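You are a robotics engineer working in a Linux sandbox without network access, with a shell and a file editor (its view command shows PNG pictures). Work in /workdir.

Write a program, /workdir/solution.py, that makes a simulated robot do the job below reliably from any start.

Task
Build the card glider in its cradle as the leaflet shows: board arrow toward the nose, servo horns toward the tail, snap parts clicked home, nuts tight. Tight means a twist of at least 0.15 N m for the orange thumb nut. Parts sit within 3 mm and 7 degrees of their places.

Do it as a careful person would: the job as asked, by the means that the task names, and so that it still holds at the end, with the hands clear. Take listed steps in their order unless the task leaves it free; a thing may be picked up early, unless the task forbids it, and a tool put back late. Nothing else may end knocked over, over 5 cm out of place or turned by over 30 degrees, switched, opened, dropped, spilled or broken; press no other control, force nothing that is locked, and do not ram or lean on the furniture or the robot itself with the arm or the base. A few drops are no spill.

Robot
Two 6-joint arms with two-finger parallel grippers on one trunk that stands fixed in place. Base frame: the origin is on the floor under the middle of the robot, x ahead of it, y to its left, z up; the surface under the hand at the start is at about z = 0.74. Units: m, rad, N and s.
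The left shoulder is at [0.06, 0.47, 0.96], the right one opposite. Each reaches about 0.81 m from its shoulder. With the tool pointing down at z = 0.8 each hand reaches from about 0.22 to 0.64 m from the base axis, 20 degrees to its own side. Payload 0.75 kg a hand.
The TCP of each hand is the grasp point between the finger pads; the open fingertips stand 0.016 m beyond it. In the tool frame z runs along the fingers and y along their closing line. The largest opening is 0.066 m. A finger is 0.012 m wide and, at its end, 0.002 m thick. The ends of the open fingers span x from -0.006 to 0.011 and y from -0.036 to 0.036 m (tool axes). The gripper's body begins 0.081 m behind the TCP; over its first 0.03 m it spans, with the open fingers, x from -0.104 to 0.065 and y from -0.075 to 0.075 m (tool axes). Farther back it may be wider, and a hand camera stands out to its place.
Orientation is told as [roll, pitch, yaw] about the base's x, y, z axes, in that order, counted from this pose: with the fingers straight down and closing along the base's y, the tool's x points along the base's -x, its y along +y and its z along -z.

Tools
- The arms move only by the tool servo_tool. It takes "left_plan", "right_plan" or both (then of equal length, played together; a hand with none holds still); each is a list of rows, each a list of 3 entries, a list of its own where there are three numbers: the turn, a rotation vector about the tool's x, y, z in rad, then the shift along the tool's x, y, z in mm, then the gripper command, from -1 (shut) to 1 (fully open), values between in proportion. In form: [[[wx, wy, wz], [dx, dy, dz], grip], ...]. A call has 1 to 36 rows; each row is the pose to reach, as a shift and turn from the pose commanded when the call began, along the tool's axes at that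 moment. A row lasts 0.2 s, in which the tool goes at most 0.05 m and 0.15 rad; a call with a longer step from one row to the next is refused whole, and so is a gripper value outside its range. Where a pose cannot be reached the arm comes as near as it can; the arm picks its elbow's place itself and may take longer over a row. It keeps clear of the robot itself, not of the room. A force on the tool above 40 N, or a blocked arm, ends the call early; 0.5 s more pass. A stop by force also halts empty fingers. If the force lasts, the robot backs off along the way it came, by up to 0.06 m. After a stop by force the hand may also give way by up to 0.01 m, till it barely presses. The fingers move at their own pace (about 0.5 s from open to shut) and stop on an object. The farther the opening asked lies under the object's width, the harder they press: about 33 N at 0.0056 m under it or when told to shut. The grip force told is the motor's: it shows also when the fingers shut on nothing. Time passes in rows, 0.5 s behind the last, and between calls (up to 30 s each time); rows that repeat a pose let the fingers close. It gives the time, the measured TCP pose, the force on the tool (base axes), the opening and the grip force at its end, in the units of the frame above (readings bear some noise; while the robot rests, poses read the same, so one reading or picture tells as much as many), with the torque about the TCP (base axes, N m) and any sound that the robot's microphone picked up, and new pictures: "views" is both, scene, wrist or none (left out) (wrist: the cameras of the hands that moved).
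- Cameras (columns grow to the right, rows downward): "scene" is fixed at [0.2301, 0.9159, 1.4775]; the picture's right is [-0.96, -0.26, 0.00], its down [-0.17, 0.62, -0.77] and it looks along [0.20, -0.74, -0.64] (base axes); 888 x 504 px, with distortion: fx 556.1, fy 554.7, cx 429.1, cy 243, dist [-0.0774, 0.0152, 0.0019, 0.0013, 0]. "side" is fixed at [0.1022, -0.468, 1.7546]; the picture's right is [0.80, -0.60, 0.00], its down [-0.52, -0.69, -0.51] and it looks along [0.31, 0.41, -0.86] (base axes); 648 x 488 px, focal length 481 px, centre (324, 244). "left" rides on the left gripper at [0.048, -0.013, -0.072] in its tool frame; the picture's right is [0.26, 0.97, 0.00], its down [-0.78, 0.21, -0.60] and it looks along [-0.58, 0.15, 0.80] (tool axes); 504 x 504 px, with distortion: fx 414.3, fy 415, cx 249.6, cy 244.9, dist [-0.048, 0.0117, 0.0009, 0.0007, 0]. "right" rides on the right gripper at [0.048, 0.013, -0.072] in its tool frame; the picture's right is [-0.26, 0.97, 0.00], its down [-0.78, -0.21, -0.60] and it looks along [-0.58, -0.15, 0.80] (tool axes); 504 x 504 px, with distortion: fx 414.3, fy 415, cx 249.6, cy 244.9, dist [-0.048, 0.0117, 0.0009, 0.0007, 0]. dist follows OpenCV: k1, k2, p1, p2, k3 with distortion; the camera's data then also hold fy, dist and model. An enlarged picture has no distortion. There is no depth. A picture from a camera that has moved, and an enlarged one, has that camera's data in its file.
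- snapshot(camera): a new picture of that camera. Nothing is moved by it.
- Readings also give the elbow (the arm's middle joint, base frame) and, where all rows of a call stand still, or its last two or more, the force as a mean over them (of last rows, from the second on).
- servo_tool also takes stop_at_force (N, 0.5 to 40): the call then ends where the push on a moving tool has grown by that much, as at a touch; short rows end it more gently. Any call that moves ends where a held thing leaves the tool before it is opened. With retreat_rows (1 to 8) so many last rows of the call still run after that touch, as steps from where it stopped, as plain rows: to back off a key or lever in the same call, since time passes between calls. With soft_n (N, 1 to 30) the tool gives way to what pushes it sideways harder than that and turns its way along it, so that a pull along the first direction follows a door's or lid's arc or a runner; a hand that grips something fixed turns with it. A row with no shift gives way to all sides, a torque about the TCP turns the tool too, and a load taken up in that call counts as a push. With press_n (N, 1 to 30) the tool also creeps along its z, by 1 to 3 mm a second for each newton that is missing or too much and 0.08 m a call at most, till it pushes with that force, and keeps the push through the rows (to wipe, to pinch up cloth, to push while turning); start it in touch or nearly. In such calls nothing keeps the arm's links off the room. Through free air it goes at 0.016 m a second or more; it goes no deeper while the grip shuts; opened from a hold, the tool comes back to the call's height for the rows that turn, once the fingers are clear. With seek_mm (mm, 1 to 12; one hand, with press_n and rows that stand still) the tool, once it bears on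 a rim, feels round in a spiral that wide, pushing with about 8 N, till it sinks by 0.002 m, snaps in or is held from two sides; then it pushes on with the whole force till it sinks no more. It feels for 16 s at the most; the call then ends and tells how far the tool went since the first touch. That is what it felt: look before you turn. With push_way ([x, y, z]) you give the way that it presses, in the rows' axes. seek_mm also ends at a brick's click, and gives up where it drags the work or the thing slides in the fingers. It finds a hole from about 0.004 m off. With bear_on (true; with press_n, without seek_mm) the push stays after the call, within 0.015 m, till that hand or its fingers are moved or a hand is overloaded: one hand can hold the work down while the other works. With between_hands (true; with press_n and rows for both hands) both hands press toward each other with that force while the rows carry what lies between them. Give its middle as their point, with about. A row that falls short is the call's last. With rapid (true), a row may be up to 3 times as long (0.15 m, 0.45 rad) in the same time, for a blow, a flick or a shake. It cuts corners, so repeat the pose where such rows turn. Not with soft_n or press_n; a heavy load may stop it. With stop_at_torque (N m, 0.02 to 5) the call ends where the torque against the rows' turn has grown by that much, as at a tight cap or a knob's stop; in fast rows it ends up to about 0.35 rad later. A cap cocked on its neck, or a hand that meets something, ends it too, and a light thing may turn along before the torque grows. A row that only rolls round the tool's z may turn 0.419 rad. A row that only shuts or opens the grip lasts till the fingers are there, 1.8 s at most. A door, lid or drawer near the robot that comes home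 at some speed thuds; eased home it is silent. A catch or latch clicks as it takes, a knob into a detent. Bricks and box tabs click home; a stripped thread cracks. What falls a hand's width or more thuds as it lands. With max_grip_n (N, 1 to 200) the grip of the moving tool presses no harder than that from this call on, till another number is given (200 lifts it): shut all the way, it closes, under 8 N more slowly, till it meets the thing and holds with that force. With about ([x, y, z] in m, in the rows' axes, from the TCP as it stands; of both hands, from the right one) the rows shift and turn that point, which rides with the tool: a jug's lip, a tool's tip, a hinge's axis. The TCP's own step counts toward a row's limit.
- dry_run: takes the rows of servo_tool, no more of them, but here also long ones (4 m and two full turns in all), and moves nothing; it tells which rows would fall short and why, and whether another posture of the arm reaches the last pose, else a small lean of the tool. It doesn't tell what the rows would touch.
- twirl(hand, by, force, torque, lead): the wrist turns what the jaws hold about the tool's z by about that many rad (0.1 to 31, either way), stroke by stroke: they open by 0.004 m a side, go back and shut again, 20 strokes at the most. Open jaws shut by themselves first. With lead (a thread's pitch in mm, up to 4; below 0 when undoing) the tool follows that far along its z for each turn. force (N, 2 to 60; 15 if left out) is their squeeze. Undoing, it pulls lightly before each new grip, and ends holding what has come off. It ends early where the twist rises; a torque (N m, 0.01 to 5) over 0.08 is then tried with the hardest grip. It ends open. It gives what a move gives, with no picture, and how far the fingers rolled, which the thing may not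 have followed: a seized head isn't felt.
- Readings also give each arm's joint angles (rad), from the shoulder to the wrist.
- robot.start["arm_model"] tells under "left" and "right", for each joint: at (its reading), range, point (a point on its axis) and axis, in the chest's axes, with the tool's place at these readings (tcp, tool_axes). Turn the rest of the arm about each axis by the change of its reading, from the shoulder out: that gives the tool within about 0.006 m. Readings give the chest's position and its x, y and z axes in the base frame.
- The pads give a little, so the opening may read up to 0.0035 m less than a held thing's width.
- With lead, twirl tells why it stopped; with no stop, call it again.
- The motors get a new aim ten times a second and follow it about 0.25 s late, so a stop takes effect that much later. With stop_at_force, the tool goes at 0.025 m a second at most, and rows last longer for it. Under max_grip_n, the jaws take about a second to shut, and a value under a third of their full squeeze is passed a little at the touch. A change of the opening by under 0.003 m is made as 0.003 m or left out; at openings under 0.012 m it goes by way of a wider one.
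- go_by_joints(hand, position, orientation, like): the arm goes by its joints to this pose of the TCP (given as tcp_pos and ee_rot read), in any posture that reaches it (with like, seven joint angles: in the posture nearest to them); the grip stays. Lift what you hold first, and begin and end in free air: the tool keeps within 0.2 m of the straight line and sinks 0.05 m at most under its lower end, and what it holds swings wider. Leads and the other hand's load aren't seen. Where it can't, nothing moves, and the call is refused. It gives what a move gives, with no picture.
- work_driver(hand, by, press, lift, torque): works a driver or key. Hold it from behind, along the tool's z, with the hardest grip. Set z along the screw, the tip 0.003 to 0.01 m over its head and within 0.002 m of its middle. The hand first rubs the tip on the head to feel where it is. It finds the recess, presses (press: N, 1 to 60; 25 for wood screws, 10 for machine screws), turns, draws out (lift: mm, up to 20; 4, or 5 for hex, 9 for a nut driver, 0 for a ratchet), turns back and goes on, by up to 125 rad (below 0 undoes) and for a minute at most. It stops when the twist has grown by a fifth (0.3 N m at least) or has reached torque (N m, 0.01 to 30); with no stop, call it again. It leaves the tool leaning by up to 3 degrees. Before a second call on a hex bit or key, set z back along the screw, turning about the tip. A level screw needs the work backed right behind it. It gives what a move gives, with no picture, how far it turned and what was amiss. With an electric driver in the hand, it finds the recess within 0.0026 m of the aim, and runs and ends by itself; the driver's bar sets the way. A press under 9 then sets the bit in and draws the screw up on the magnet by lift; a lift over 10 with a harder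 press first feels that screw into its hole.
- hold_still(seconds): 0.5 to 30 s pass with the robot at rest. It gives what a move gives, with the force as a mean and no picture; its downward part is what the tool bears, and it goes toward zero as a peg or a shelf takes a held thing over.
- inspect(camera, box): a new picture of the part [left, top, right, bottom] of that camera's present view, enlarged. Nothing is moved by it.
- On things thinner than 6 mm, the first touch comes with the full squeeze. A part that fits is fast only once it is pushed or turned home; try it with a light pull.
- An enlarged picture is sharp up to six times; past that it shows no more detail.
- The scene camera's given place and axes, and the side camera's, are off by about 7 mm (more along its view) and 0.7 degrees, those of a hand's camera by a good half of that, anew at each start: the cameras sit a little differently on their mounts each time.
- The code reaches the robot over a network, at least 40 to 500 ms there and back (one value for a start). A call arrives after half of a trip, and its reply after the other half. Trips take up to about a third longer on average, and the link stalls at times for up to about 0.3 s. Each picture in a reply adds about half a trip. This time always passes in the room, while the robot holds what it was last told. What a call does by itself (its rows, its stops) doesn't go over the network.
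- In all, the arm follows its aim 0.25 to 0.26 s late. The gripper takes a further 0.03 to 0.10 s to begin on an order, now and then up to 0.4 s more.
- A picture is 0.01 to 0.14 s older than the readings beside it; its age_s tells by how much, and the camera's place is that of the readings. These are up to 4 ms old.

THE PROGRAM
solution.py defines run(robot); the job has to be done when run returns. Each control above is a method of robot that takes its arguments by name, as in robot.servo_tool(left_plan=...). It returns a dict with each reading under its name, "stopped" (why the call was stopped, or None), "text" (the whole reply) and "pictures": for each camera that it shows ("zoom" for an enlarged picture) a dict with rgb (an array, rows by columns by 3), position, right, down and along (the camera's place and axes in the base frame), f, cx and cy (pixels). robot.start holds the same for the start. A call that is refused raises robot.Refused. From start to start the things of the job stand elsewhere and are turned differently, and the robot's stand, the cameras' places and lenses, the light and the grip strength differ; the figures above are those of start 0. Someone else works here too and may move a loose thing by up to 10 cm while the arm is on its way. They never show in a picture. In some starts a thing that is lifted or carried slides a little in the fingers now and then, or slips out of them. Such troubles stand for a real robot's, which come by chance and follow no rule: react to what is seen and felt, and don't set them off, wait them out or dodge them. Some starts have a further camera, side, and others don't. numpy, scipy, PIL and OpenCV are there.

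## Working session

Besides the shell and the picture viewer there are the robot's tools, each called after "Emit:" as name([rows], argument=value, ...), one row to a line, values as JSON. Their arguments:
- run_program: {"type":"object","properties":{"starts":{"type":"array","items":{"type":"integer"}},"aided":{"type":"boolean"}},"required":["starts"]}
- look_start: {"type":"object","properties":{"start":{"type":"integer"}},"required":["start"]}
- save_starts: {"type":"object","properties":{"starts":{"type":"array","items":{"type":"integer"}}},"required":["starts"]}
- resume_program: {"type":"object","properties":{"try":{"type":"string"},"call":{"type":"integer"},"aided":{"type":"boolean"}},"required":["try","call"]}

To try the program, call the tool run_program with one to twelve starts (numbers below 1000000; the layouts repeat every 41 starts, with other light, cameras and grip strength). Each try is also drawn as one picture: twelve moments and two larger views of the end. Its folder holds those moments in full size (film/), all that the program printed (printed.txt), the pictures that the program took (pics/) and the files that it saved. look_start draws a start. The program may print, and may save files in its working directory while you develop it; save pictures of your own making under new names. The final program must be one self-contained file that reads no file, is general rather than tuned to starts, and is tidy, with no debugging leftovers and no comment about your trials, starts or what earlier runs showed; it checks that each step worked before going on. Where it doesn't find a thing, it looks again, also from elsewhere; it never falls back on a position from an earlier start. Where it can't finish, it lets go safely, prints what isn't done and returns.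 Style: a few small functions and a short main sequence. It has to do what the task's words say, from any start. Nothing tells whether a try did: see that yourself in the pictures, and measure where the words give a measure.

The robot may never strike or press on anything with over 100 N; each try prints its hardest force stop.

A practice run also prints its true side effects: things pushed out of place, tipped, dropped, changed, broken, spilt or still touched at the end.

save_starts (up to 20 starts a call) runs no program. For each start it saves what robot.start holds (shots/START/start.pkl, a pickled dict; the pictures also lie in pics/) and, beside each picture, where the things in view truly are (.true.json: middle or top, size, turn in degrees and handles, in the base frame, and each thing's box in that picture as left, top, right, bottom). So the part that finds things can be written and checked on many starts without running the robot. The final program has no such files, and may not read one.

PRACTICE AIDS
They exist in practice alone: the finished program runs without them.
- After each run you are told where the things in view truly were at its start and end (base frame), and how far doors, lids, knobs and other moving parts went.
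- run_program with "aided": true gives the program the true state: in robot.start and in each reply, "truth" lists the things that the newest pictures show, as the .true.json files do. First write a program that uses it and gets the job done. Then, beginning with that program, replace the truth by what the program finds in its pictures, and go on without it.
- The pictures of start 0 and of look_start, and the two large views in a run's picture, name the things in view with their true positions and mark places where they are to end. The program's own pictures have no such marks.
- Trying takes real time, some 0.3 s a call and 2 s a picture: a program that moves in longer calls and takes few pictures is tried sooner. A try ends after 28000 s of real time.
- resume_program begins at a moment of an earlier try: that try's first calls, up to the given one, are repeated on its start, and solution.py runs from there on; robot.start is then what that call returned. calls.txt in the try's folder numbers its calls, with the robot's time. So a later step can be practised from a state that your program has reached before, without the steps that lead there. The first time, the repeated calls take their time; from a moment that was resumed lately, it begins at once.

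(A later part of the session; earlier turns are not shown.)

```bash
cd /workdir && cat src/03_kit.py src/04_see.py
```

```text
# ---------------------------------------------------------------- the kit (x to the nose, z up, origin underneath)


def card_panel(root, tip):
    """A swept card and its black leading edge, from (trailing x, leading x, y) at root and tip."""
    (back_a, front_a, a), (back_b, front_b, b) = root, tip
    border = [(front_a - 9, a), (front_b - 9, b)]
    return slab([(back_a, a), (back_b, b), *border], (0, 3)), slab([(front_a, a), (front_b, b), *border], (0, 3))


def wing(side):
    card, edge = (solid * (1, side, 1) for solid in card_panel((-51, 43, 14), (-41, 1, 124)))
    return Shape(white=[box(both(30), both(14), (0, 10))], hole=[spot(x, 0, 3.7, 10) for x in (15, -18)],
                 card=[card], black=[edge])


def nose_section(x, half, foot, top, cut):
    return np.vstack([box((x,), both(half), (foot + 2, top - cut)), box((x,), both(half - cut), (top,)),
                      box((x,), both(half - 2), (foot,))])


TAIL_CARD, TAIL_EDGE = card_panel((-32, 24, 11), (-32, -6, 75))
SHAPES = {
    'board': Shape(
        pcb=[box(both(20), both(29), (0, 1.6))], hole=[spot(0, y, 3.2, 1.6) for y in (23, -23)],
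        black=[box(x, both(24), (1.6, 10.5)) for x in ((15, 20), (-20, -15))] + [box((-12, -1), (5, 16), (1.6, 3))],
        white=[box((-11, 1), (-8, -2), (1.6, 1.62)), slab([(1, -13), (1, 3), (13, -5)], (1.6, 1.62))]),
    'receiver': Shape(red=[bevelled(both(10), both(17), (0, 20), 1.5, 0.8)]),
    'battery': Shape(blue=[bevelled(both(15), both(30), (0, 22), 1.5, 1.5)]),
    'boom': Shape(white=[
        *[box(x, both(14), (0, 22)) for x in ((-84.5, -24.9), (3.9, 19.1), (47.9, 62.2), (76.8, 84.5))],
        *mirrored(box((-24.9, 47.9), (6.9, 14), (0, 22)), box((62.2, 76.8), (7.3, 14), (0, 22))),
        box((-24.9, 47.9), both(14), (0, 3)), *[peg(x, 0, 3, 22, 44) for x in (-72.5, -46.5)]]),
    'servo': Shape(
        grey=[bevelled(both(14), both(6.5), (0, 27), 1, 0), box(both(19), both(6.5), (19, 21)),
              round_solid(-7.5, 0, (6.2, 27), (6.2, 31))],
        white=[round_solid(-7.5, 0, (3.6, 31), (3.6, 35)), box((-21, -7.5), both(2.5), (33, 34.5))],
        silver=[box(both(10), both(6.51), (5.5, 15.5))]),
    'tailplane': Shape(white=[box(both(22), both(11), (0, 10))], hole=[spot(x, 0, 3.5, 10) for x in (13, -13)],
                       card=mirrored(TAIL_CARD), black=mirrored(TAIL_EDGE)),
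    'fin': Shape(orange=[box(both(22), both(9), (0, 14))], hole=[spot(x, 0, 3.8, 0) for x in (13, -13)],
                 card=[np.vstack([box((-22, 22), both(1.5), (14,)), box((-26, -6), both(1.5), (72,))])]),
    'left wing': wing(1),
    'right wing': wing(-1),
    'nut': Shape(orange=[round_solid(0, 0, (12, 6), (12, 18), sides=20), round_solid(0, 0, (7, 0), (7, 6))],
                 hole=[spot(0, 0, 3.3, 18)]),
    'hatch': Shape(
        glass=[*walls(both(85), both(42), both(81.6), both(38.6), (5, 7)), box(both(78.6), both(35.6), (0, 0.05))],
        grey=[*mirrored(box(both(70), (35.6, 38.6), (0, 5))),
              *[box(both(1.5, x), both(30), (0, 5)) for x in (80.1, -80.1)]],
        black=[bevelled(both(22), both(6), (7, 23), 0, 0.8)]),
    'nose': Shape(orange=[np.vstack([nose_section(-29.5, 28, 0, 24, 4), nose_section(-4.5, 28, 0, 24, 4),
                                     nose_section(15.5, 19, 0.2, 19, 4), nose_section(29.5, 7, 2, 12, 3.5)])])}
CRADLE = Shape(
    white=[*walls(both(85), both(42), both(82), both(39), (22, 53)), box(both(85), both(42), (22, 24.5)),
           *walls(both(18.4, 48), both(33.4), both(15.6, 48), both(30.6), (24.5, 31)),
           *walls(both(13.4, -54), both(20.4), both(10.6, -54), both(17.6), (24.5, 31)),
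           *[box(both(14.5, x), both(14), (22, 29)) for x in (99.5, -99.5)],
           *[box(both(7, x), both(7), (29, 43.3)) for x in (101, -101)],
           *mirrored(box((-20, 12), (19.1, 26.9), (24.5, 33)), peg(-4, 23, 2.35, 33, 40.3),
                     box((-12, 48), (42, 72), (32.6, 43)), peg(0, 58, 3, 43, 57.3),
                     *walls((-64, -26), (42, 68), both(14.35, -45), both(6.85, 57), (29.5, 51.2)),
                     box((-64, -26), (42, 68), (29.5, 32)))],
    silver=mirrored(round_solid(33, 58, (3, 43), (3, 63.8), (2, 65.3))),
    black=[solid * (end, 1, 1) for end in (1, -1)
           for solid in mirrored(box((85.3, 93), (31, 42), (8, 26.5)), box((68, 84), (42, 51), (8, 26.5)))],
    wood=[box((-262, 118), both(54), (0, 8)), box((-5, 35), both(150), (0, 8)), box((-83, 105), both(27), (8, 22)),
          box((-246, -207), both(12), (8, 29)), *mirrored(box((-5, 35), (132.3, 148), (8, 42.8)))])
LEAFLET = Shape(paper=[np.vstack([box((0, 3), both(210), (4,)), box((152, 155), both(210), (268,))]),
                       box((0, 190), both(210), (0, 4))])
PLATFORM = Shape(black=[box((-200, 176), both(590), (780, 838)),
                        *mirrored(round_solid(60, 470, (85, 838), (85, 1000)))])
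HAND_BODY = Shape(black=[box((-25, 32), both(76), (-112, -81)), box((-106, -20), both(32), (-160, -98)),
                         box((38, 68), both(26), (-92, -60)), box(both(45), both(45), (-245, -112))])
FINGER_SECTIONS = [(-1.4, 8.6, 0, 1.8, 16), (-14.7, 16.3, 3.7, 18.4, -22.1), (-22.3, 22.5, 5.8, 24.6, -44),
                   (-25, 27, 6, 24, -52), (-19, 19, 7, 24, -81)]
TIP = shift(3.6, 0, 16)
WIDEST = 66.0


def finger(opening, sections=FINGER_SECTIONS):
    rings = [box((x0, x1), (opening / 2 + inner, opening / 2 + outer), (z,)) for x0, x1, inner, outer, z in sections]
    return list(map(np.vstack, zip(rings, rings[1:])))


@lru_cache(None)
def hand_points(opening):
    """Points on the hand, and the room that each should keep."""
    end, rest = Shape(black=finger(opening)[:1]), Shape(black=finger(opening)[1:])
    points = np.vstack([*mirrored(end.corners, end.skin(3.5), rest.skin(9)), HAND_BODY.corners, HAND_BODY.skin(20)])
    return points, 0.8 + 0.07 * (TIP[2, 3] - points[:, 2])


# ---------------------------------------------------------------- fitting shapes to pictures


def pixel_grid(low, high, step):
    return np.stack(np.meshgrid(*(np.arange(a, b + 1, step) for a, b in zip(low, high))), -1)


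class Picture:
    """A hand camera's picture; `where` is the camera's pose and `hand` are the fingers before it."""

    def __init__(self, data, arm):
        self.smooth = cv2.GaussianBlur(np.asarray(data['rgb'], np.float32), (0, 0), 0.7)
        self.size = np.array(self.smooth.shape[1::-1])
        self.focal = np.array([data['f'], data.get('fy', data['f'])])
        self.centre = np.array([data['cx'], data['cy']])
        self.dist = np.array(data.get('dist', np.zeros(5)), float)
        self.arm, self.joints, self.fingers = arm, arm.joints, Shape(black=mirrored(*finger(arm.opening)))
        self.locate()

    def locate(self):
        self.tool, self.where = self.arm.tool_at(self.joints), self.arm.camera_at(self.joints)
        self.eye, self.hand = self.where[:3, 3], [(self.fingers, self.tool)]

    def bend(self, flat):
        k1, k2, p1, p2, _ = self.dist
        square = np.minimum(flat ** 2 @ (1, 1), 2.5)[..., None]
        return flat * (1 + k1 * square + k2 * square ** 2 + 2 * (flat @ (p2, p1))[..., None]) + square * (p2, p1)

    def pixels(self, points):
        local = carry(inv(self.where), points)
        return self.bend(local[..., :2] / np.maximum(local[..., 2:], 1)) * self.focal + self.centre

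    def rays(self, pixels):
        flat = seen = (np.asarray(pixels, float) - self.centre) / self.focal
        for _ in range(3):
            flat = flat + seen - self.bend(flat)
        return unit(np.insert(flat, 2, 1, axis=-1)) @ self.where[:3, :3].T

    def on_level(self, pixels, z):
        rays = self.rays(pixels)
        return self.eye + rays * (z - self.eye[2]) / np.minimum(rays[..., 2:], -0.01)

    def shows(self, pixels):
        return ((pixels > 3) & (pixels < self.size - 4)).all(-1)

    def enlarged(self, coarse_mask):
        return cv2.resize(coarse_mask.astype(np.uint8), tuple(self.size), interpolation=cv2.INTER_NEAREST) > 0

    def covered(self, things, margin):
        """The pixels that these things take up, and those within `margin` pixels of them."""
        grid = pixel_grid((2, 2), self.size - 1, 4)
        met = trace(things, self.eye, self.rays(grid.reshape(-1, 2)))[1].reshape(grid.shape[:2]) > 0
        return self.enlarged(cv2.dilate(met.astype(np.uint8), np.ones((margin // 2 + 1,) * 2)))

    @cached_property
    def clear(self):
        return np.pad(~self.covered(self.hand, 4)[1:-1, 1:-1], 1)

    @cached_property
    def likeness(self):
        """For each colour, how surely each pixel has it rather than the table's or a better fitting one."""
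        red, green, blue = np.moveaxis(np.log(self.smooth + 6), 2, 0)
        light, warm, cool = (red + green + blue) / 3, red - green, blue - green
        tint = np.dstack([light, warm, cool])
        table = (warm + cool < -0.25) & (warm < -0.08) & (cool < 0.03) & (light > 3.7)
        if table.mean() > 0.2 or self.arm.table_tint is None:
            self.arm.table_tint = np.median(tint[table], axis=0)
        tint -= self.arm.table_tint
        density = np.array([np.exp(-0.5 * (tint - middle) ** 2 @ spread ** -2) / spread.prod()
                            for middle, spread in zip(np.float32(TINT), np.float32(TINT_SPREAD))])
        rival = np.array([density[1:].max(0) / 4] + [density[0] + density.max(0) / 8] * (len(TINT) - 1))
        return density / (density + rival + 0.5)


def match(picture, shape, where, reach, clear):
    """Slides the shape over the `clear` pixels by up to `reach` mm: how well its colours agree at best, and where."""
    middle = carry(where, shape.middle)
    scale = picture.focal[0] / norm(middle - picture.eye)
    step = max(1, int(scale * shape.radius / 18))
    most = min(int(reach * scale / step), 20) * step
    outline = np.clip(picture.pixels(carry(where, shape.corners)), -150, picture.size + 150).astype(int)
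    low, high = outline.min(0) - 3 * step, outline.max(0) + 3 * step
    grid, field = pixel_grid(low, high, step), pixel_grid(low - most, high + most, step).astype(np.float32)
    colour = trace([(shape, where)], picture.eye, picture.rays(grid.reshape(-1, 2)))[1].reshape(grid.shape[:2])
    near = (cv2.dilate((colour > 0).astype(np.uint8), np.ones((5, 5))) > 0) & (colour != list(TINTS).index('hole'))
    if not near.any():
        return 0.0, where
    seen = cv2.remap(clear.view(np.uint8), field, None, cv2.INTER_NEAREST).astype(np.float32)
    agreement, weights, shown = 0, 0, 0
    for tint in np.unique(colour[near]):
        members = (near & (colour == tint)).astype(np.float32)
        agreed = cv2.remap(picture.likeness[tint], field, None, cv2.INTER_NEAREST) * seen
        agreed, counted = (cv2.matchTemplate(values, members, cv2.TM_CCORR) for values in (agreed, seen))
        weight = np.sqrt(members.sum())
        agreement, weights, shown = agreement + weight * np.log((agreed + 0.3) / (counted + 1)), weights + weight, shown + counted
    score = np.exp(agreement / weights) * np.minimum(shown / near.sum() / 0.6, 1)
    lag = np.array(np.unravel_index(score.argmax(), score.shape))[::-1] * step - most
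    return float(score.max()), pose(picture.on_level(picture.pixels(middle) + lag, middle[2]) - middle) @ where


class Edges:
    """The visible edge points of a shape in a picture, and the edges that the picture has across each of them."""

    def __init__(self, picture, shape, where, others, span):
        self.picture, self.span, eye = picture, span, picture.eye
        scale = norm(carry(where, shape.middle) - eye) / picture.focal[0]
        edge, fraction = shape.edge_samples(carry(inv(where), eye), min(5 * scale, shape.radius / 12))
        start, end = shape.corners[shape.edges[edge, 0]], shape.corners[shape.edges[edge, 1]]
        local = start + fraction[:, None] * (end - start)
        inside = picture.shows(picture.pixels(carry(where, local)))
        local, along = local[inside], (end - start)[inside] @ where[:3, :3].T
        points = carry(where, local)
        across = unit(np.cross(points - eye, along))
        (far_a, colour_a, normal_a), (far_b, colour_b, normal_b) = (
            trace([(shape, where), *others], eye, unit(points + side * across - eye)) for side in (0.04, -0.04))
        differ = (colour_a != colour_b) | (abs(far_a - far_b) > 2) | ((normal_a * normal_b).sum(1) < 0.9)
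        keep = differ & (np.minimum(far_a, far_b) > norm(points - eye, axis=1) - 0.6)
        self.local, self.at = local[keep], picture.pixels(points[keep])
        self.across = unit(picture.pixels(points[keep] + 0.1 * across[keep]) - self.at)
        self.contrast = LOG_RGB[colour_a[keep]] - LOG_RGB[colour_b[keep]]
        self.slopes = np.stack([self.offsets(where @ nudge(step)) for step in np.eye(6) * 1e-4], 1) * 1e4

    def offsets(self, where):
        return ((self.picture.pixels(carry(where, self.local)) - self.at) * self.across).sum(1)

    def response(self):
        line = self.at[:, None] + np.arange(-self.span - 1, self.span + 2)[None, :, None] * self.across[:, None]
        along = self.across[:, None, ::-1] * (1, -1)
        profile = sum(cv2.remap(self.picture.smooth, (line + side * along).astype(np.float32), None,
                                cv2.INTER_LINEAR, borderMode=cv2.BORDER_REPLICATE) for side in (-1.5, 0, 1.5)) / 3
        change = profile[:, 2:] - profile[:, :-2]
        level = np.sqrt(profile[:, self.span + 1].mean(-1, keepdims=True) + 30)
        expected = (change * unit(self.contrast)[:, None]).sum(-1)
        distinct = norm(self.contrast, axis=1, keepdims=True) > 1.0
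        return np.where(distinct, np.maximum(expected, 0), norm(change, axis=-1)) / level

    def peaks(self):
        """Offsets and weights (0 to 1) of the strongest edges across each point."""
        response = self.response()
        left, middle, right = response[:, :-2], response[:, 1:-1], response[:, 2:]
        weight = np.where((middle > left) & (middle >= right), middle ** 2 / (middle ** 2 + 1.0), 0)
        fine = 0.5 * (left - right) / np.minimum(left - 2 * middle + right, -1e-6)
        offset = np.arange(1 - self.span, self.span, dtype=np.float32) + np.clip(fine, -0.5, 0.5)
        best = np.argsort(-weight, axis=1)[:, :6]
        return (np.take_along_axis(np.float32(values), best, 1) for values in (offset, weight))


def best_nudge(edges, middle, spread):
    """The nudge that lays most edge points on found edges, with its score and information matrix."""
    (offset, weight), slopes, span, stiffness = edges.peaks(), edges.slopes, edges.span, inv(spread)
    guesses = np.zeros((1, 6))
    if span > 6:
        drawn = np.random.default_rng(0).normal(size=(1500, 6)) @ np.linalg.cholesky(spread).T + middle
        lags = np.arange(-span, span + 1)
        table = (weight[..., None] * np.exp(-0.5 * ((offset[..., None] - lags) / (span / 7)) ** 2)).max(1)
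        index = np.clip(np.rint(drawn @ slopes.T).astype(int) + span, 0, 2 * span)
        guesses = np.vstack([guesses, drawn[np.argsort(-table[np.arange(len(table)), index].sum(1))[:24]]])
    for width in np.geomspace(max(span / 6, 1.0), 0.7, 7):
        pull = weight * np.exp(np.float32(-0.5 / width ** 2) * (offset - np.float32(guesses @ slopes.T)[..., None]) ** 2)
        aim, pull = offset[np.arange(len(offset)), pull.argmax(2)], pull.max(2)
        weighted = slopes.T * pull[:, None] / (1.5 * width) ** 2
        information = weighted @ slopes
        guesses = np.linalg.solve(information + stiffness,
                                  weighted @ aim[..., None] + (stiffness @ middle)[:, None])[..., 0]
    away = guesses - middle
    best = np.argmax(pull.sum(1) - ((away @ stiffness) * away).sum(1))
    return guesses[best], pull[best].mean(), information[best]


class Fit:
    """The pose of a shape, near a guess, that agrees best with the edges in a picture."""

    def __init__(self, picture, shape, guess, spread, others, spans=(14, 7, 4)):
        self.where = guess
        for span in spans:
            edges = Edges(picture, shape, self.where, others, span)
            self.count = len(edges.at)
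            if self.count < 15:
                self.score = 0.0
                return
            step, self.score, information = best_nudge(edges, gap(self.where, guess), spread)
            self.where = self.where @ nudge(step)
        self.spread = inv(information + inv(doubt(50, 30)))


def best_fit(fits):
    return max(fits, key=lambda fit: fit.score)
```

```bash
cd /workdir && cat src/05_arm.py src/06_bench.py
```

```text
# ---------------------------------------------------------------- the arms

UPPER_ARM, FOREARM, HAND, ELBOW_OFFSET = 305.9, 300.0, 199.7, 0.1974
DOWN = spin(y=np.pi)
JOINT_LOW = np.array([-2.6, -1.6, 0.65, -1.7, 0.35, -2.95])
JOINT_HIGH = np.array([2.6, 1.15, 2.85, 1.7, 2.1, 2.95])
# How far (rad) each joint stays off its aim after falling and after rising: sag and friction.
LAG = np.array([[3, 23, 7, 3, 8, 3], [-3, -4, -13, -3, 1, -3]]) / 1000
STIFFNESS = np.array([75, 265, 227, 30, 100, 10]) * 1000.0
# Spread of an arm's errors: joint offsets, sag under gravity, and the seat of its camera.
ARM_ERRORS = np.r_[np.array([1.5, 1, 1, 3.5, 1.5, 3.5, 0.4, 0.4, 0.5, 0.5]) * DEG, 2.5, 2.5, 5, np.full(3, 0.4 * DEG)]


def forward(shoulder, joints):
    heading, lift, elbow, twist, pitch, roll = joints
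    return (pose(shoulder) @ spin(z=heading) @ spin(y=lift + ELBOW_OFFSET) @ shift(z=UPPER_ARM)
            @ spin(y=elbow - ELBOW_OFFSET) @ spin(z=twist) @ shift(z=FOREARM) @ spin(y=pitch)
            @ spin(z=roll) @ shift(z=HAND))


def inverse(shoulder, tool):
    """Joint angles (elbow up, wrist bent down) that give a tool pose; a far pose leaves the elbow straight."""
    x, y, z = tool[:3, 3] - HAND * tool[:3, 2] - shoulder
    heading = np.arctan2(y, x)
    bend = np.arccos(min((x * x + y * y + z * z - UPPER_ARM ** 2 - FOREARM ** 2) / (2 * UPPER_ARM * FOREARM), 1))
    lean = np.arctan2(np.hypot(x, y), z) - np.arctan2(FOREARM * np.sin(bend), UPPER_ARM + FOREARM * np.cos(bend))
    rest = turn((0, -lean - bend, 0)) @ turn((0, 0, -heading)) @ tool[:3, :3]
    return np.array([heading, lean - ELBOW_OFFSET, bend + ELBOW_OFFSET, np.arctan2(rest[1, 2], rest[0, 2]),
                     np.arctan2(np.hypot(rest[0, 2], rest[1, 2]), rest[2, 2]), np.arctan2(rest[2, 1], -rest[2, 0])])


class Calibration:
    """A Kalman filter over the cradle's place (x, y, heading) and the errors of both arms."""

    def __init__(self):
        self.state = np.r_[450.0, 0.0, -np.pi / 2, np.zeros(2 * len(ARM_ERRORS))]
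        self.spread = np.diag(np.r_[80, 80, 5 * DEG, ARM_ERRORS, ARM_ERRORS] ** 2)

    def cradle(self):
        return shift(*self.state[:2], TABLE_Z) @ spin(z=self.state[2])

    def slopes(self, predict):
        """How the pose that predict() gives moves with each number of the state."""
        state, here, columns = self.state, predict(), []
        for self.state in state + np.eye(len(state)) * 1e-4:
            columns.append(gap(here, predict()) * 1e4)
        self.state = state
        return np.array(columns).T

    def doubt(self, predict):
        slopes = self.slopes(predict)
        return slopes @ self.spread @ slopes.T

    def learn(self, predict, measured, spread):
        """Takes in a measurement of the pose that predict() gives, unless it is far from believable."""
        before = self.state
        for _ in range(3):
            slopes = self.slopes(predict)
            surprise = gap(predict(), measured) + slopes @ (self.state - before)
            weight = inv(slopes @ self.spread @ slopes.T + spread)
            gain = self.spread @ slopes.T @ weight
            self.state = before + gain @ surprise
        if surprise @ weight @ surprise > 60:
            self.state = before
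            return False
        self.spread = self.spread - gain @ slopes @ self.spread
        self.spread = (self.spread + self.spread.T) / 2
        return True


class Arm:
    """One arm. `joints` are as read, `aim` as commanded; poses of the tool are true ones."""

    def __init__(self, robot, side, calibration):
        self.robot, self.side, self.calibration = robot, side, calibration
        self.sign = 1 if side == 'left' else -1
        self.shoulder = np.array([60.0, 470.0 * self.sign, 960.0])
        self.errors = np.arange(len(ARM_ERRORS)) + 3 + len(ARM_ERRORS) * (side == 'right')
        self.read(robot.start)
        self.aim, self.grip = self.joints, WIDEST
        camera = robot.start['pictures'][side]
        axes = Rotation.from_matrix(np.array([camera['right'], camera['down'], camera['along']]).T).as_matrix()
        self.seat = inv(forward(self.shoulder, self.joints)) @ pose(1000 * np.array(camera['position']), axes)
        self.table_tint, self.held, self.in_hand, self.parked = None, None, None, False

    def read(self, reply):
        axes = Rotation.from_euler('xyz', reply[self.side + '_ee_rot']).as_matrix()
        self.joints = inverse(self.shoulder, pose(1000 * np.array(reply[self.side + '_tcp_pos']), axes) @ DOWN)
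        self.opening = 1000 * reply[self.side + '_gripper_width']
        return reply

    def offsets(self, joints):
        errors = self.calibration.state[self.errors]
        upper, fore, hand = np.sin([joints[1] + ELBOW_OFFSET, joints[1] + joints[2], joints[[1, 2, 4]].sum()])
        return errors[:6] + (0, errors[6] * upper + errors[7] * fore, errors[8] * fore, 0, errors[9] * hand, 0)

    def tool_at(self, joints):
        return forward(self.shoulder, joints + self.offsets(joints))

    def mount(self):
        return self.seat @ nudge(self.calibration.state[self.errors][10:])

    def camera_at(self, joints):
        return self.tool_at(joints) @ self.mount()

    @property
    def tool(self):
        return self.tool_at(self.joints)

    def joints_for(self, tool):
        joints = inverse(self.shoulder, tool)
        return joints - self.offsets(joints - self.offsets(joints))

    def strain(self, tool):
        """How awkward a pose is for the arm: 0 if easy, infinite if out of its range."""
        joints = self.joints_for(tool)
        slack = np.minimum(joints - JOINT_LOW, JOINT_HIGH - joints)
        return np.inf if slack.min() < 0 else (np.maximum(1 - slack / (0.3, 0.2, 0.45, 0.6, 0.3, 0.3), 0) ** 2).sum() * 3

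    def play(self, aims, views='none', **options):
        """One call of the servo through these joint aims."""
        start = forward(self.shoulder, self.aim)
        steps = [gap(start, forward(self.shoulder, aim)) for aim in aims]
        rows = [[step[3:].tolist(), step[:3].tolist(), float(2 * self.grip / WIDEST - 1)] for step in steps]
        reply = self.read(self.robot.servo_tool(**{self.side + '_plan': rows}, views=views, **options))
        self.aim = self.joints if 'now the measured one' in reply['text'] else aims[-1]
        return reply

    def follow(self, path, pace=1.0):
        """Goes through the joint angles of `path`, aiming ahead of each joint by its lag."""
        aims, last = [self.aim], self.joints
        for joints in path:
            moving, rising = abs(joints - last) > 0.0005, (joints > last).astype(int)
            start = np.where(moving, last - LAG[rising, range(6)], aims[-1])
            if norm(joints - last) < 0.15 and norm(start - aims[-1]) > 0.002:
                aims += self.between(aims[-1], start, 1.0)
            aims += self.between(aims[-1], np.where(moving, joints - LAG[rising, range(6)], start), pace)
            last = joints
        aims.append(aims[-1])
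        for first in range(1, len(aims), 18):
            reply = self.play(aims[first:first + 18])
            if reply['stopped'] or 'as far as the arm can' in reply['text']:
                self.resync()
                raise Trouble(f'the {self.side} arm was stopped on its way')

    def between(self, start, end, pace):
        """Joint aims from start to end in steps that one row may take."""
        count = 1
        while True:
            aims = np.linspace(start, end, count + 1)
            poses = [forward(self.shoulder, aim) for aim in aims]
            worst = max(max(norm(step[:3]) / 46, norm(step[3:]) / 0.14) for step in map(gap, poses, poses[1:])) / pace
            if worst <= 1:
                return list(aims[1:])
            count = max(count + 1, int(count * worst))

    def line(self, goal):
        """Joint angles along the straight way to a tool pose."""
        start = self.tool
        step = gap(start, goal)
        count = int(max(norm(step[:3]) / 25, norm(step[3:]) / 0.1)) + 1
        return [self.joints_for(start @ nudge(step * (i + 1) / count)) for i in range(count)]

    def slopes(self, point):
        """How a point of the tool shifts and how the tool turns with each joint, in the room's axes."""
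        here = self.tool
        return np.array([apart(here, self.tool_at(self.joints + step), point) for step in np.eye(6) * 1e-5]).T * 1e5

    def step_for(self, wanted, point):
        """A small joint step: down by the shoulder, sideways by waist and wrist, which stick least."""
        slopes, step = self.slopes(point), np.zeros(6)
        step[1] = wanted[2] / slopes[2, 1]
        weights, free = np.array([1, 1, 0, 30, 30, 50]), [0, 3, 4, 5]
        rows = slopes[:, free] * weights[:, None]
        step[free] = np.linalg.solve(rows.T @ rows + np.diag(np.array([100, 5, 5, 5]) ** 2),
                                     rows.T @ ((wanted - slopes @ step) * weights))
        return step

    def move(self, aim, pace=0.15, rests=3):
        return self.play(self.between(self.aim, aim, pace) + [aim] * rests)

    def trim(self, goal, point, sink=0.0):
        """Halves the sideways miss of a point of the tool, and lowers it by `sink`."""
        wanted = apart(self.tool, goal, point) / 2
        wanted[2] = -sink
        return self.move(self.aim + self.step_for(wanted, point))

    def relax(self):
        """Takes all push off the joints."""
        return self.move(self.joints - LAG.mean(0), 0.4, 1)

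    def resync(self):
        """Makes the commanded pose the one that is read."""
        reading = forward(self.shoulder, self.joints) @ inv(DOWN)
        self.aim = self.joints
        self.read(self.robot.go_by_joints(hand=self.side, position=(reading[:3, 3] / 1000).tolist(),
                                          orientation=Rotation.from_matrix(reading[:3, :3]).as_euler('xyz').tolist()))

    def set_grip(self, opening, **options):
        self.grip = min(opening, WIDEST)
        return self.play([self.aim] * 2, **options)

    def look(self):
        return Picture(self.play([self.aim], views='wrist')['pictures'][self.side], self)


# ---------------------------------------------------------------- what lies on the bench

# For each kind: how many there are, the colour that gives it away, and the rolls at which it usually lies.
KINDS = {
    'receiver': (1, 'red', (0,)), 'battery': (1, 'blue', (0,)), 'nose': (1, 'orange', (0,)),
    'fin': (1, 'orange', (97.4, -97.4, 0)), 'nut': (2, 'orange', (0,)), 'boom': (1, 'white', (0, 90, -90)),
    'left wing': (1, 'white', (0,)), 'right wing': (1, 'white', (0,)), 'tailplane': (1, 'white', (0,)),
    'board': (1, 'white', (0,)), 'servo': (4, 'white', (0,)), 'hatch': (1, 'black', (0,))}
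SYMMETRY = {'receiver': 2, 'battery': 2, 'hatch': 2, 'nut': 18}
TABLE_AREA = np.array([(190, -580), (850, 700)])


def lying(shape, place, yaw, rest=np.eye(4)):
    """The pose of a shape on the table, with its middle over `place`."""
    where = spin(z=yaw) @ rest @ shift(*-shape.middle)
    return shift(*place[:2], TABLE_Z - carry(where, shape.corners)[:, 2].min()) @ where


def level_doubt(shape, where, mm, degrees):
    """A spread along and about the room's axes, through the shape's middle."""
    return doubt(mm, degrees, pose(shape.middle, where[:3, :3].T))


class Part:
    def __init__(self, kind, where, score=1.0):
        self.kind, self.shape, self.where, self.score = kind, SHAPES[kind], where, score

    @property
    def middle(self):
        return carry(self.where, self.shape.middle)


class Bench:
    """The arms and all that is known to be on the table; fitted parts are kept in the cradle's frame."""

    def __init__(self, robot):
        self.robot, self.calibration = robot, Calibration()
        self.arms = [Arm(robot, side, self.calibration) for side in ('left', 'right')]
        self.loose, self.fitted, self.leaflet, self.cradle_found = [], [], None, False

    @property
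    def cradle(self):
        return self.calibration.cradle()

    def fixtures(self):
        return ([(PLATFORM, np.eye(4))] + [(CRADLE, self.cradle)] * self.cradle_found
                + [(LEAFLET, self.leaflet)] * (self.leaflet is not None))

    def things(self, but=None):
        return (self.fixtures() + [(part.shape, self.cradle @ part.where) for part in self.fitted if part is not but]
                + [(part.shape, part.where) for part in self.loose if part is not but])

    def around(self, picture, shape=None, but=None):
        """All that may hide a shape in this picture."""
        arm = picture.arm
        held = [(arm.held.shape, picture.tool @ arm.in_hand)] if arm.held and arm.held is not but else []
        return picture.hand + held + [thing for thing in self.things(but) if thing[0] is not shape]


def sight_fingers(picture):
    """Learns from the open fingers how the camera sits on the hand."""
    arm = picture.arm
    spread = arm.calibration.doubt(lambda: inv(arm.mount()))
    fit = Fit(picture, picture.fingers, picture.tool, spread, [], (50, 16, 6))
    log('fingers', arm.side, fit.score, fit.count, gap(picture.tool, fit.where))  #D
    seen = inv(picture.where) @ fit.where
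    return fit.score > 0.45 and arm.calibration.learn(lambda: inv(arm.mount()), seen, fit.spread + doubt(0.25, 0.2))


def sight_cradle(bench, picture):
    """Finds the cradle in a picture and learns from it; gives its pose as this picture has it, or None."""
    def predict():
        return inv(picture.arm.camera_at(picture.joints)) @ bench.cradle

    spread, others = bench.calibration.doubt(predict) + doubt(1.0, 0.3), bench.around(picture, CRADLE)
    if np.trace(spread[:3, :3]) < 6 ** 2:
        fit = Fit(picture, CRADLE, bench.cradle, spread, others, (20, 8, 4))
    else:
        guesses = [match(picture, CRADLE, bench.cradle @ spin(z=yaw * DEG), 200, picture.clear) for yaw in range(-12, 13, 4)]
        guesses = [where for _, where in sorted(guesses, key=lambda guess: -guess[0])[:4]]
        fit = best_fit(Fit(picture, CRADLE, where, doubt((6, 6, 12), 2.5), others, (30, 12, 6, 4)) for where in guesses)
    seen = inv(picture.where) @ fit.where
    log('cradle', picture.arm.side, fit.score, fit.count, gap(bench.cradle, fit.where), 'prior', np.sqrt(np.trace(spread[:3, :3])))  #D
    show(picture, [(CRADLE, fit.where)], others, 'cradle')  #D
    if fit.score < 0.48 or fit.count < 60:
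        log('  cradle not taken')  #D
        return None
    bench.cradle_found |= bench.calibration.learn(predict, seen, fit.spread + doubt(0.6, 0.15))
    picture.locate()
    return picture.where @ seen


def sight_leaflet(bench, picture):
    others = bench.around(picture, LEAFLET)
    guesses = [match(picture, LEAFLET, shift(640, 60, TABLE_Z) @ spin(z=yaw * DEG), 200, picture.clear)
               for yaw in range(-15, 16, 5)]
    guesses = [where for _, where in sorted(guesses, key=lambda guess: -guess[0])[:3]]
    fit = best_fit(Fit(picture, LEAFLET, where, doubt((12, 12, 1), (0.3, 0.3, 3)), others, (30, 12, 5)) for where in guesses)
    log('leaflet', fit.score, fit.count, gap(np.eye(4), fit.where))  #D
    show(picture, [(LEAFLET, fit.where)], others, 'leaflet')  #D
    if fit.score > 0.6:
        bench.leaflet = fit.where


@lru_cache(None)
def key_patch(kind):
    """The middle of what has the kind's telling colour, and about the area that it shows."""
    corners = np.vstack(SHAPES[kind].by_colour[KINDS[kind][1]])
    return (corners.min(0) + corners.max(0)) / 2, ConvexHull(corners).area / 4


def blobs(picture, colour, clear):
    """The patches of a colour on the table: their middles in the picture and their areas in square mm."""
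    mask = (picture.likeness[list(TINTS).index(colour)] > 0.5) & clear
    _, _, stats, middles = cv2.connectedComponentsWithStats(mask.astype(np.uint8))
    for middle, pixels in zip(middles[1:], stats[1:, cv2.CC_STAT_AREA]):
        place = picture.on_level(middle, TABLE_Z + 10)
        if pixels > 15 and (TABLE_AREA[0] < place[:2]).all() and (place[:2] < TABLE_AREA[1]).all():
            yield middle, pixels * (norm(place - picture.eye) / picture.focal[0]) ** 2


def best_part(picture, kind, guesses, others, clear, reach=8):
    """The part that the most promising of these guessed poses turn out to show."""
    shape, parts = SHAPES[kind], []
    guesses = sorted((match(picture, shape, where, reach, clear) for where in guesses), key=lambda guess: -guess[0])
    for score, where in guesses[:3]:
        if score > max(0.3, 0.8 * guesses[0][0]):
            fit = Fit(picture, shape, where, level_doubt(shape, where, (3, 3, 2), (1, 1, 7)), others)
            parts.append(Part(kind, fit.where, np.sqrt(fit.score * match(picture, shape, fit.where, 0, clear)[0])))
    return max(parts, key=lambda part: part.score, default=Part(kind, np.eye(4), 0.0))


def poses_at(picture, kind, pixel):
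    """The ways in which a part may lie with its telling colour at this pixel."""
    for roll in KINDS[kind][2]:
        for yaw in range(0, 360 // SYMMETRY.get(kind, 1), 20):
            where = lying(SHAPES[kind], (0, 0), yaw * DEG, spin(x=roll * DEG))
            key = carry(where, key_patch(kind)[0])
            yield pose(picture.on_level(pixel, key[2]) - key) @ where


def sight_parts(bench, picture):
    """Adds the loose parts that a picture shows."""
    for colour in ('red', 'blue', 'orange', 'white', 'black'):
        sure = [part for part in bench.loose if part.score > 0.65]
        others = [thing for thing in bench.around(picture) if not any(thing[1] is part.where for part in bench.loose if part not in sure)]
        clear = picture.clear & ~picture.covered(others[1:], 4)
        for pixel, area in blobs(picture, colour, clear):
            kinds = [kind for kind in KINDS if KINDS[kind][1] == colour and 0.25 < area / key_patch(kind)[1] < 2.5
                     and sum(part.kind == kind for part in sure + bench.fitted) < KINDS[kind][0]]
            parts = [best_part(picture, kind, poses_at(picture, kind, pixel), others, clear) for kind in kinds]
            log('  blob', colour, pixel, area, [(part.kind, round(part.score, 2)) for part in parts]) if parts else None  #D
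            if parts:
                take_in(bench, max(parts, key=lambda part: part.score))
    show(picture, [(part.shape, part.where) for part in bench.loose], picture.hand + bench.fixtures(), 'parts')  #D


def take_in(bench, new):
    """Keeps a sighted part, unless a surer one lies in its place."""
    rivals = [part for part in bench.loose if clearance([(part.shape, part.where)], carry(new.where, new.shape.points)).min() < -2
              or norm(part.middle - new.middle) < 12]
    if new.score > max([0.5] + [part.score for part in rivals]):
        bench.loose = [part for part in bench.loose if part not in rivals] + [new]
        kin = sorted((part for part in bench.loose if part.kind == new.kind), key=lambda part: -part.score)
        spare = kin[KINDS[new.kind][0] - sum(part.kind == new.kind for part in bench.fitted):]
        bench.loose = [part for part in bench.loose if part not in spare]
```

```bash
cd /workdir && cat src/07_move.py src/08_plan.py src/09_work.py
```

```text
# ---------------------------------------------------------------- getting about


def hand_room(things, tool, opening):
    """By how much (mm) the hand stays clear of the things and the table, beyond the room that it should keep."""
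    points, margins = hand_points(round(opening))
    points = carry(tool, points)
    return (np.minimum(clearance(things, points), points[:, 2] - TABLE_Z) - margins).min()


def arm_room(things, arm, joints):
    """The same for the hand, the forearm and what is held."""
    tool = arm.tool_at(joints)
    elbow = (pose(arm.shoulder) @ spin(z=joints[0]) @ spin(y=joints[1] + ELBOW_OFFSET) @ shift(z=UPPER_ARM))[:3, 3]
    forearm = np.linspace(elbow, carry(tool, (0, 0, -HAND)), 10)
    rooms = [hand_room(things, tool, arm.opening), clearance(things[1:] or things, forearm).min() - 50]
    if arm.held:
        points = carry(tool @ arm.in_hand, arm.held.shape.points)
        rooms.append(min(clearance(things, points).min(), points[:, 2].min() - TABLE_Z))
    return min(rooms)


def raised(arm, joints, rise):
    wrist = carry(forward(arm.shoulder, joints), (0, 0, -HAND)) - arm.shoulder
    angle = min(rise / norm(wrist[:2]), joints[1] - JOINT_LOW[1])
    return np.clip(joints + (0, -angle, 0, 0, angle, 0), np.minimum(joints, JOINT_LOW), np.maximum(joints, JOINT_HIGH))


def travel(bench, arm, goal):
    """Lifts the hand as far as needed, swings it over, and lowers it to the goal."""
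    for other in bench.arms:
        if other is not arm and not other.parked:
            park(bench, other)
    arm.parked = False
    swing(bench, arm, arm.joints_for(goal))


def swing(bench, arm, end):
    start, things = arm.joints, bench.things()
    hub = arm.joints_for(shift(330, 330 * arm.sign, 1000) @ DOWN)
    hub[5] = (start[5] + end[5]) / 2
    least = min(arm_room(things, arm, start), arm_room(things, arm, end))
    for by_hub, rise in [(False, 0), (False, 35), (False, 70), (False, 120), (True, 40), (True, 120), (False, 220), (True, 220)]:
        path = [start, raised(arm, start, rise), *[hub] * by_hub, raised(arm, end, rise), end]
        wanted = [min(least - 2, 5), *[min(20, least + rise / 2 + 10 * (norm(end - start) > 0.3) - 2)] * (1 + by_hub), min(least - 2, 5)]
        if all(arm_room(things, arm, joints) > room for a, b, room in zip(path, path[1:], wanted)
               for joints in np.linspace(a, b, int(abs((b - a) * (20, 20, 20, 8, 8, 5)).max()) + 2)):
            log('swing', arm.side, by_hub, rise, least)  #D
            arm.follow([b for a, b in zip(path, path[1:]) if norm(b - a) > 0.001] or [end])
            return
    raise Trouble(f'no clear way for the {arm.side} arm')


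def park(bench, arm):
    swing(bench, arm, arm.joints_for(shift(300, 520 * arm.sign, 1000) @ DOWN))
    arm.parked = True


def view(bench, arm, target, distance, side=0.0, roll=0.0):
    """Takes a picture of a point from about this far, and from this many degrees off the arm's own direction."""
    poses, things = [], bench.things()
    heading = np.arctan2(*(np.array(target) - arm.shoulder)[1::-1])
    for aside, slant, scale in itertools.product((0, 20, -20, 45, -45), (10, 20, 30, 40, 50), (1, 1.25)):
        aimed = pose(target) @ spin(z=heading + (side + aside) * DEG) @ spin(y=-slant * DEG) @ DOWN @ spin(z=(90 + roll) * DEG)
        tool = aimed @ shift(z=-distance * scale) @ inv(arm.mount())
        poses.append((arm.strain(tool) + abs(aside) / 40 + slant / 20 + 6 * (scale - 1), tool))
    for cost, tool in sorted(poses, key=lambda entry: entry[0]):
        if cost < np.inf and arm_room(things, arm, arm.joints_for(tool)) > 30:
            travel(bench, arm, tool)
            return arm.look()
    raise Trouble(f'no view for the {arm.side} arm')


def calibrate(bench, arm):
    """Looks at the cradle from several sides, which tells where it stands and where the arm truly is."""
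    seen, knows_camera = 0, False
    for distance, side, roll in [(380, 0, 0), (300, 30, 50), (260, -20, -70), (330, 0, 130), (340, -30, 20), (280, 20, -30)]:
        picture = view(bench, arm, carry(bench.cradle, (-20, 0, 30)), distance, side * arm.sign, roll * arm.sign)
        knows_camera = knows_camera or sight_fingers(picture)
        picture.locate()
        seen += sight_cradle(bench, picture) is not None
        if seen and bench.leaflet is None:
            sight_leaflet(bench, view(bench, arm, (660, 60, 800), 480, 35 * arm.sign))
        if seen == 4 and knows_camera:
            return
    raise Trouble(f'the {arm.side} hand camera does not make out the cradle')


def survey(bench, arm, side=0.0):
    """Looks over the arm's half of the table for loose parts."""
    for x, y in [(310, 70), (560, 100), (620, 310), (620, 530), (340, 530), (340, 300)]:
        sight_parts(bench, view(bench, arm, (x, (y if arm.sign > 0 else 20 - 0.88 * y), TABLE_Z), 400, side))


# ---------------------------------------------------------------- choosing how to take a part

# Where the fingertips go, the axis along which they close, the width there, and whether the hold suits fitting.
HOLDS = {
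    'board': [((0, 0, 3), 'x', 40, True)],
    'receiver': [((0, 0, 8.5), 'x', 20, True), ((0, 0, 8.5), 'y', 34, True)],
    'battery': [((0, 0, 9), 'x', 30, True), ((0, 0, 9), 'y', 60, True)],
    'boom': [((69, 0, 8), 'y', 28, True), ((60, 0, 8), 'y', 28, True), ((0, 0, 8), 'y', 28, False),
             ((-59.5, 0, 29), 'x', 32, False)],
    'servo': [((2, 0, 20.5), 'y', 13, True), ((0, 0, 14), 'x', 38, False)],
    'tailplane': [((0, 0, 4.5), 'y', 22, True), ((0, 0, 2.5), 'x', 44, True)],
    'fin': [((0, 0, 4), 'y', 18, True), ((0, 0, 3.5), 'x', 44, True)],
    'left wing': [((0, 0, 2.5), 'x', 60, True), ((0, 0, 4.5), 'y', 28, False)],
    'right wing': [((0, 0, 2.5), 'x', 60, True), ((0, 0, 4.5), 'y', 28, False)],
    'nut': [((0, 0, 8), 'y', 24, True)],
    'hatch': [((0, 0, 10), 'y', 12, True), ((0, 0, 10), 'x', 44, True)],
    'nose': [((-16, 0, 7), 'y', 56, True)]}
STAND_OFF, RELEASE_GAP = 70, 2.0


class Grasp:
    """A way to hold a part; `tool` is the tool's pose in the part's frame."""

    def __init__(self, kind, hold, flip, lean):
        point, axis, self.width, self.fits = hold
        self.tool = (shift(*point) @ shift(z=5 * abs(np.sin(lean))) @ spin(z=flip + (axis == 'x') * np.pi / 2)
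                     @ spin(y=lean) @ DOWN @ inv(TIP))


@lru_cache(None)
def grasps(kind):
    return [Grasp(kind, hold, flip, lean * DEG)
            for hold in HOLDS[kind] for flip in (0, np.pi) for lean in np.arange(-180, 180, 7.5)]


def twins(kind, where):
    """The poses that a part cannot be told apart in."""
    count = SYMMETRY.get(kind, 1)
    return [where @ spin(z=2 * np.pi * i / count) for i in range(count)]


class Station:
    """A hand on a part at the place where it takes it up (`taking`) or lets it go."""

    def __init__(self, things, arm, grasp, where, taking):
        self.things, self.arm, self.grasp, self.where, self.taking = things, arm, grasp, where, taking
        self.tool, self.opening = where @ grasp.tool, min(grasp.width + 2 * RELEASE_GAP, WIDEST)
        self.above = self.tool @ shift(z=-STAND_OFF) if taking else shift(z=45) @ self.tool
        lean = np.arccos(np.clip(-self.tool[2, 2], -1, 1)) / DEG
        self.effort = np.inf if lean > 62 or abs(self.tool[2, 1]) > 0.2 else arm.strain(self.tool) + (lean / 35) ** 2

    def room(self, opening):
        return min(hand_room(self.things, pose(share * (self.above - self.tool)[:3, 3]) @ self.tool, opening)
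                   for share in (0, 0.2, 0.5))

    @cached_property
    def cost(self):
        """The effort, and a price for a tight squeeze; also settles how wide the fingers come down."""
        if self.effort == np.inf or self.arm.strain(self.above) == np.inf:
            return np.inf
        room = -np.inf if self.taking else self.room(self.opening) + 0.5
        for side in (7, 4.5, 2.7) if self.taking else ():
            opening = min(self.grasp.width + 2 * side, WIDEST)
            if room < min(side - 2.5, 1):
                room, self.opening = max((room, self.opening), (min(self.room(opening), side - 2.5), opening))
        return self.effort + 1.5 * max(1 - room, 0) ** 2 if room > -1.5 else np.inf


def stations(things, arms, grasps, poses, taking):
    every = (Station(things, arm, grasp, where, taking) for arm, grasp, where in itertools.product(arms, grasps, poses)
             if (where @ grasp.tool)[2, 2] < -0.45)
    return sorted((station for station in every if station.effort < np.inf), key=lambda station: station.effort)


def cheapest(chains):
    """The chain of stations that costs least, or None if none will do."""
    best, least = None, np.inf
    for chain in sorted(chains, key=lambda chain: sum(station.effort for station in chain)):
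        if sum(station.effort for station in chain) > least:
            break
        if all(station.cost < least for station in chain) and sum(station.cost for station in chain) < least:
            best, least = chain, sum(station.cost for station in chain)
    return best


def free_spots(things, part):
    """Upright poses on free table, the nearest first."""
    places = itertools.product(range(240, 660, 40), range(-440, 560, 40))
    for place in sorted(places, key=lambda place: norm(part.middle[:2] - place)):
        if clearance(things, np.array([(*place, TABLE_Z + 5)]))[0] > 30:
            for yaw in range(0, 360 // SYMMETRY.get(part.kind, 1), 30):
                where = lying(part.shape, place, yaw * DEG)
                points = carry(where, part.shape.points)
                if points[:, 0].min() > 215 and clearance(things, points).min() > 20:
                    yield where


def plan(bench, part, seats):
    """The stations by which a part gets to one of the seats: two, or four if it has to be set down on the way."""
    things, every = bench.things(but=part), grasps(part.kind)
    starts = stations(things, bench.arms, every, twins(part.kind, part.where), True)
    ends = stations(things, bench.arms, [grasp for grasp in every if grasp.fits], seats, False)
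    direct = cheapest((a, b) for a in starts for b in ends if a.arm is b.arm and a.grasp is b.grasp)
    if direct and sum(station.cost for station in direct) < 8:
        return direct
    starts = [station for station in starts if station.grasp.tool[2, 2] < -0.55]
    starts, ends = ([*itertools.islice((station for station in group if station.cost < 15), 8)] for group in (starts, ends))
    chains = [direct] if direct else []
    for where in free_spots(things, part) if starts and ends else ():
        firsts = [(a, Station(things, a.arm, a.grasp, where, False)) for a in starts]
        seconds = [(Station(things, b.arm, b.grasp, where, True), b) for b in ends]
        chains += [a + b for a in firsts for b in seconds if a[1].effort + b[0].effort < 5]
        if len(chains) > 600:
            break
    return cheapest(chains)


# ---------------------------------------------------------------- taking and fitting parts

# The leaflet's order: what goes where in the frame of the fuselage or of the boom, and from how high it meets its seat.
STEPS = [
    ('board', 'fuselage', (-4, 0, 33), 7.3), ('receiver', 'fuselage', (-54, 0, 24.5), 6.5),
    ('battery', 'fuselage', (48, 0, 24.5), 6.5), ('boom', 'fuselage', (-170.5, 0, 29), 14.3),
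    ('servo', 'fuselage', (-45, 57, 32.2), 19), ('servo', 'fuselage', (-45, -57, 32.2), 19),
    ('servo', 'boom', (33.5, 0, 3), 19), ('servo', 'boom', (-10.5, 0, 3), 19),
    ('tailplane', 'boom', (-59.5, 0, 22), 22), ('fin', 'boom', (-59.5, 0, 32), 12),
    ('left wing', 'fuselage', (18, 58, 43), 22.3), ('right wing', 'fuselage', (18, -58, 43), 22.3),
    ('nut', 'fuselage', (33, 58, 53), 12.3), ('nut', 'fuselage', (33, -58, 53), 12.3),
    ('hatch', 'fuselage', (0, 0, 48), 5), ('nose', 'fuselage', (115, 0, 29), 14.3)]


def sight_again(bench, picture, part, reach):
    """Finds a loose part near where it was last seen; tells whether it is there."""
    others = bench.around(picture, but=part)
    clear = picture.clear & ~picture.covered(others[1:], 2)
    guesses = [part.where @ spin(z=yaw * DEG) for yaw in ((0, 7, -7) if reach > 5 else (0,))]
    found = best_part(picture, part.kind, guesses, others, clear, reach)
    log('again', part.kind, found.score, gap(part.where, found.where))  #D
    show(picture, [(part.shape, found.where)], others, part.kind)  #D
    if found.score > 0.5:
        part.where = found.where
    return found.score > 0.5


def sight_held(bench, picture, spread=doubt((1.5, 0.7, 1.5), (1, 3, 1), TIP)):
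    """Measures how the held part sits in the fingers."""
    arm, others = picture.arm, bench.around(picture, but=picture.arm.held)
    frame = np.kron(np.eye(2), arm.in_hand[:3, :3].T)
    frame[:3, 3:] = -frame[:3, :3] @ np.cross(arm.in_hand[:3, 3], np.eye(3)).T
    fit = Fit(picture, arm.held.shape, picture.tool @ arm.in_hand, frame @ spread @ frame.T, others, (24, 10, 5))
    log('held', arm.held.kind, fit.score, fit.count, gap(inv(arm.in_hand) @ TIP, inv(fit.where) @ picture.tool @ TIP))  #D
    show(picture, [(arm.held.shape, fit.where)], others, 'held')  #D
    arm.in_hand = inv(picture.tool) @ fit.where
    return fit.score


def take(bench, part, station):
    """Picks a part up from the table."""
    arm, grasp = station.arm, station.grasp
    twin = inv(part.where) @ station.where
    arm.set_grip(WIDEST)
    travel(bench, arm, station.above)
    if not sight_again(bench, arm.look(), part, 20):
        raise Trouble(f'the {part.kind} is not where it was')
    arm.grip = station.opening
    arm.follow(arm.line(part.where @ twin @ grasp.tool @ shift(z=-28)), 0.5)
    sight_again(bench, arm.look(), part, 4)
    goal = part.where @ twin @ grasp.tool
    for back in (14, 0):
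        arm.follow(arm.line(goal @ shift(z=-back)), 0.3)
        for _ in range(3):
            if norm(apart(goal @ shift(z=-back), arm.tool, TIP[:3, 3])[:2]) > 1.0:
                arm.trim(goal @ shift(z=-back), TIP[:3, 3])
    log('at grasp', gap(part.where @ twin @ grasp.tool, arm.tool))  #D
    arm.set_grip(0)
    log('shut', arm.opening, grasp.width)  #D
    arm.held, arm.in_hand = part, inv(grasp.tool)
    bench.loose.remove(part)
    arm.follow(arm.line(shift(z=35) @ arm.tool), 0.4)


def sight_base(bench, picture, base):
    """The pose of the fuselage or the boom as this picture has it."""
    cradle = sight_cradle(bench, picture)
    cradle = bench.cradle if cradle is None else cradle
    if base == 'fuselage':
        return cradle
    boom = next(part for part in bench.fitted if part.kind == 'boom')
    others = bench.around(picture, but=boom)
    fit = Fit(picture, boom.shape, cradle @ boom.where, doubt(1.5, 0.7), others, (20, 8, 4))
    log('boom', fit.score, fit.count, gap(cradle @ boom.where, fit.where))  #D
    show(picture, [(boom.shape, fit.where)], others, 'boom')  #D
    return fit.where


def sight_seat(bench, arm, base, seat):
    """The tool's pose for the seated part, from one picture of both the part and its seat."""
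    picture = arm.look()
    target = sight_base(bench, picture, base) @ seat
    sight_held(bench, picture)
    log('OFF', gap(target, picture.tool @ arm.in_hand))  #D
    return target @ inv(arm.in_hand)


def enter(arm, goal, point, entry):
    """Lowers the part and feels about until it sinks into its seat."""
    lead, touches = -1, 0
    for _ in range(30):
        off = apart(goal, arm.tool, point)
        log('   enter', off, 'lead %.0f' % (1000 * (arm.aim - arm.joints)[1]), DEV['last'][arm.side + '_force'])  #D
        if off[2] < entry - 2.5:
            return True
        if off[2] > entry + 1:
            lead = max(lead, (arm.aim - arm.joints)[1])
        steady = norm(off[:2]) < max(0.8, (off[2] - entry - 1) / 2)
        bearing = (arm.aim - arm.joints)[1] > lead + 0.005
        arm.trim(goal, point, 0 if bearing or not steady and off[2] > entry + 1 else np.clip((off[2] - entry) / 2, 1.3, 4))
    return False


def push_home(arm, goal, point):
    """Pushes the entered part down, harder and harder until it clicks."""
    for _ in range(2):
        arm.move(arm.aim + arm.step_for(np.r_[0, 0, -max(apart(goal, arm.tool, point)[2], 0), 0, 0, 0], point), 0.06, 1)
        log('   slide', apart(goal, arm.tool, point), 'lead %.0f' % (1000 * (arm.aim - arm.joints)[1]), DEV['last'][arm.side + '_force'])  #D
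        if (arm.aim - arm.joints)[1] > 0.012:
            break
    for force in (5, 10, 15, 20, 25, 30):
        aim = arm.joints - LAG.mean(0) + arm.slopes(point)[2] * -(force + 4) / STIFFNESS
        reply = arm.move(aim)
        log('   push', force, apart(goal, arm.tool, point), DEV['last'][arm.side + '_force'])  #D
        if 'click' in reply['text'] or reply['stopped']:
            break
    arm.relax()


def let_go(arm, opening):
    arm.set_grip(opening)
    arm.held = None
    arm.follow(arm.line(shift(z=45) @ arm.tool), 0.4)
```

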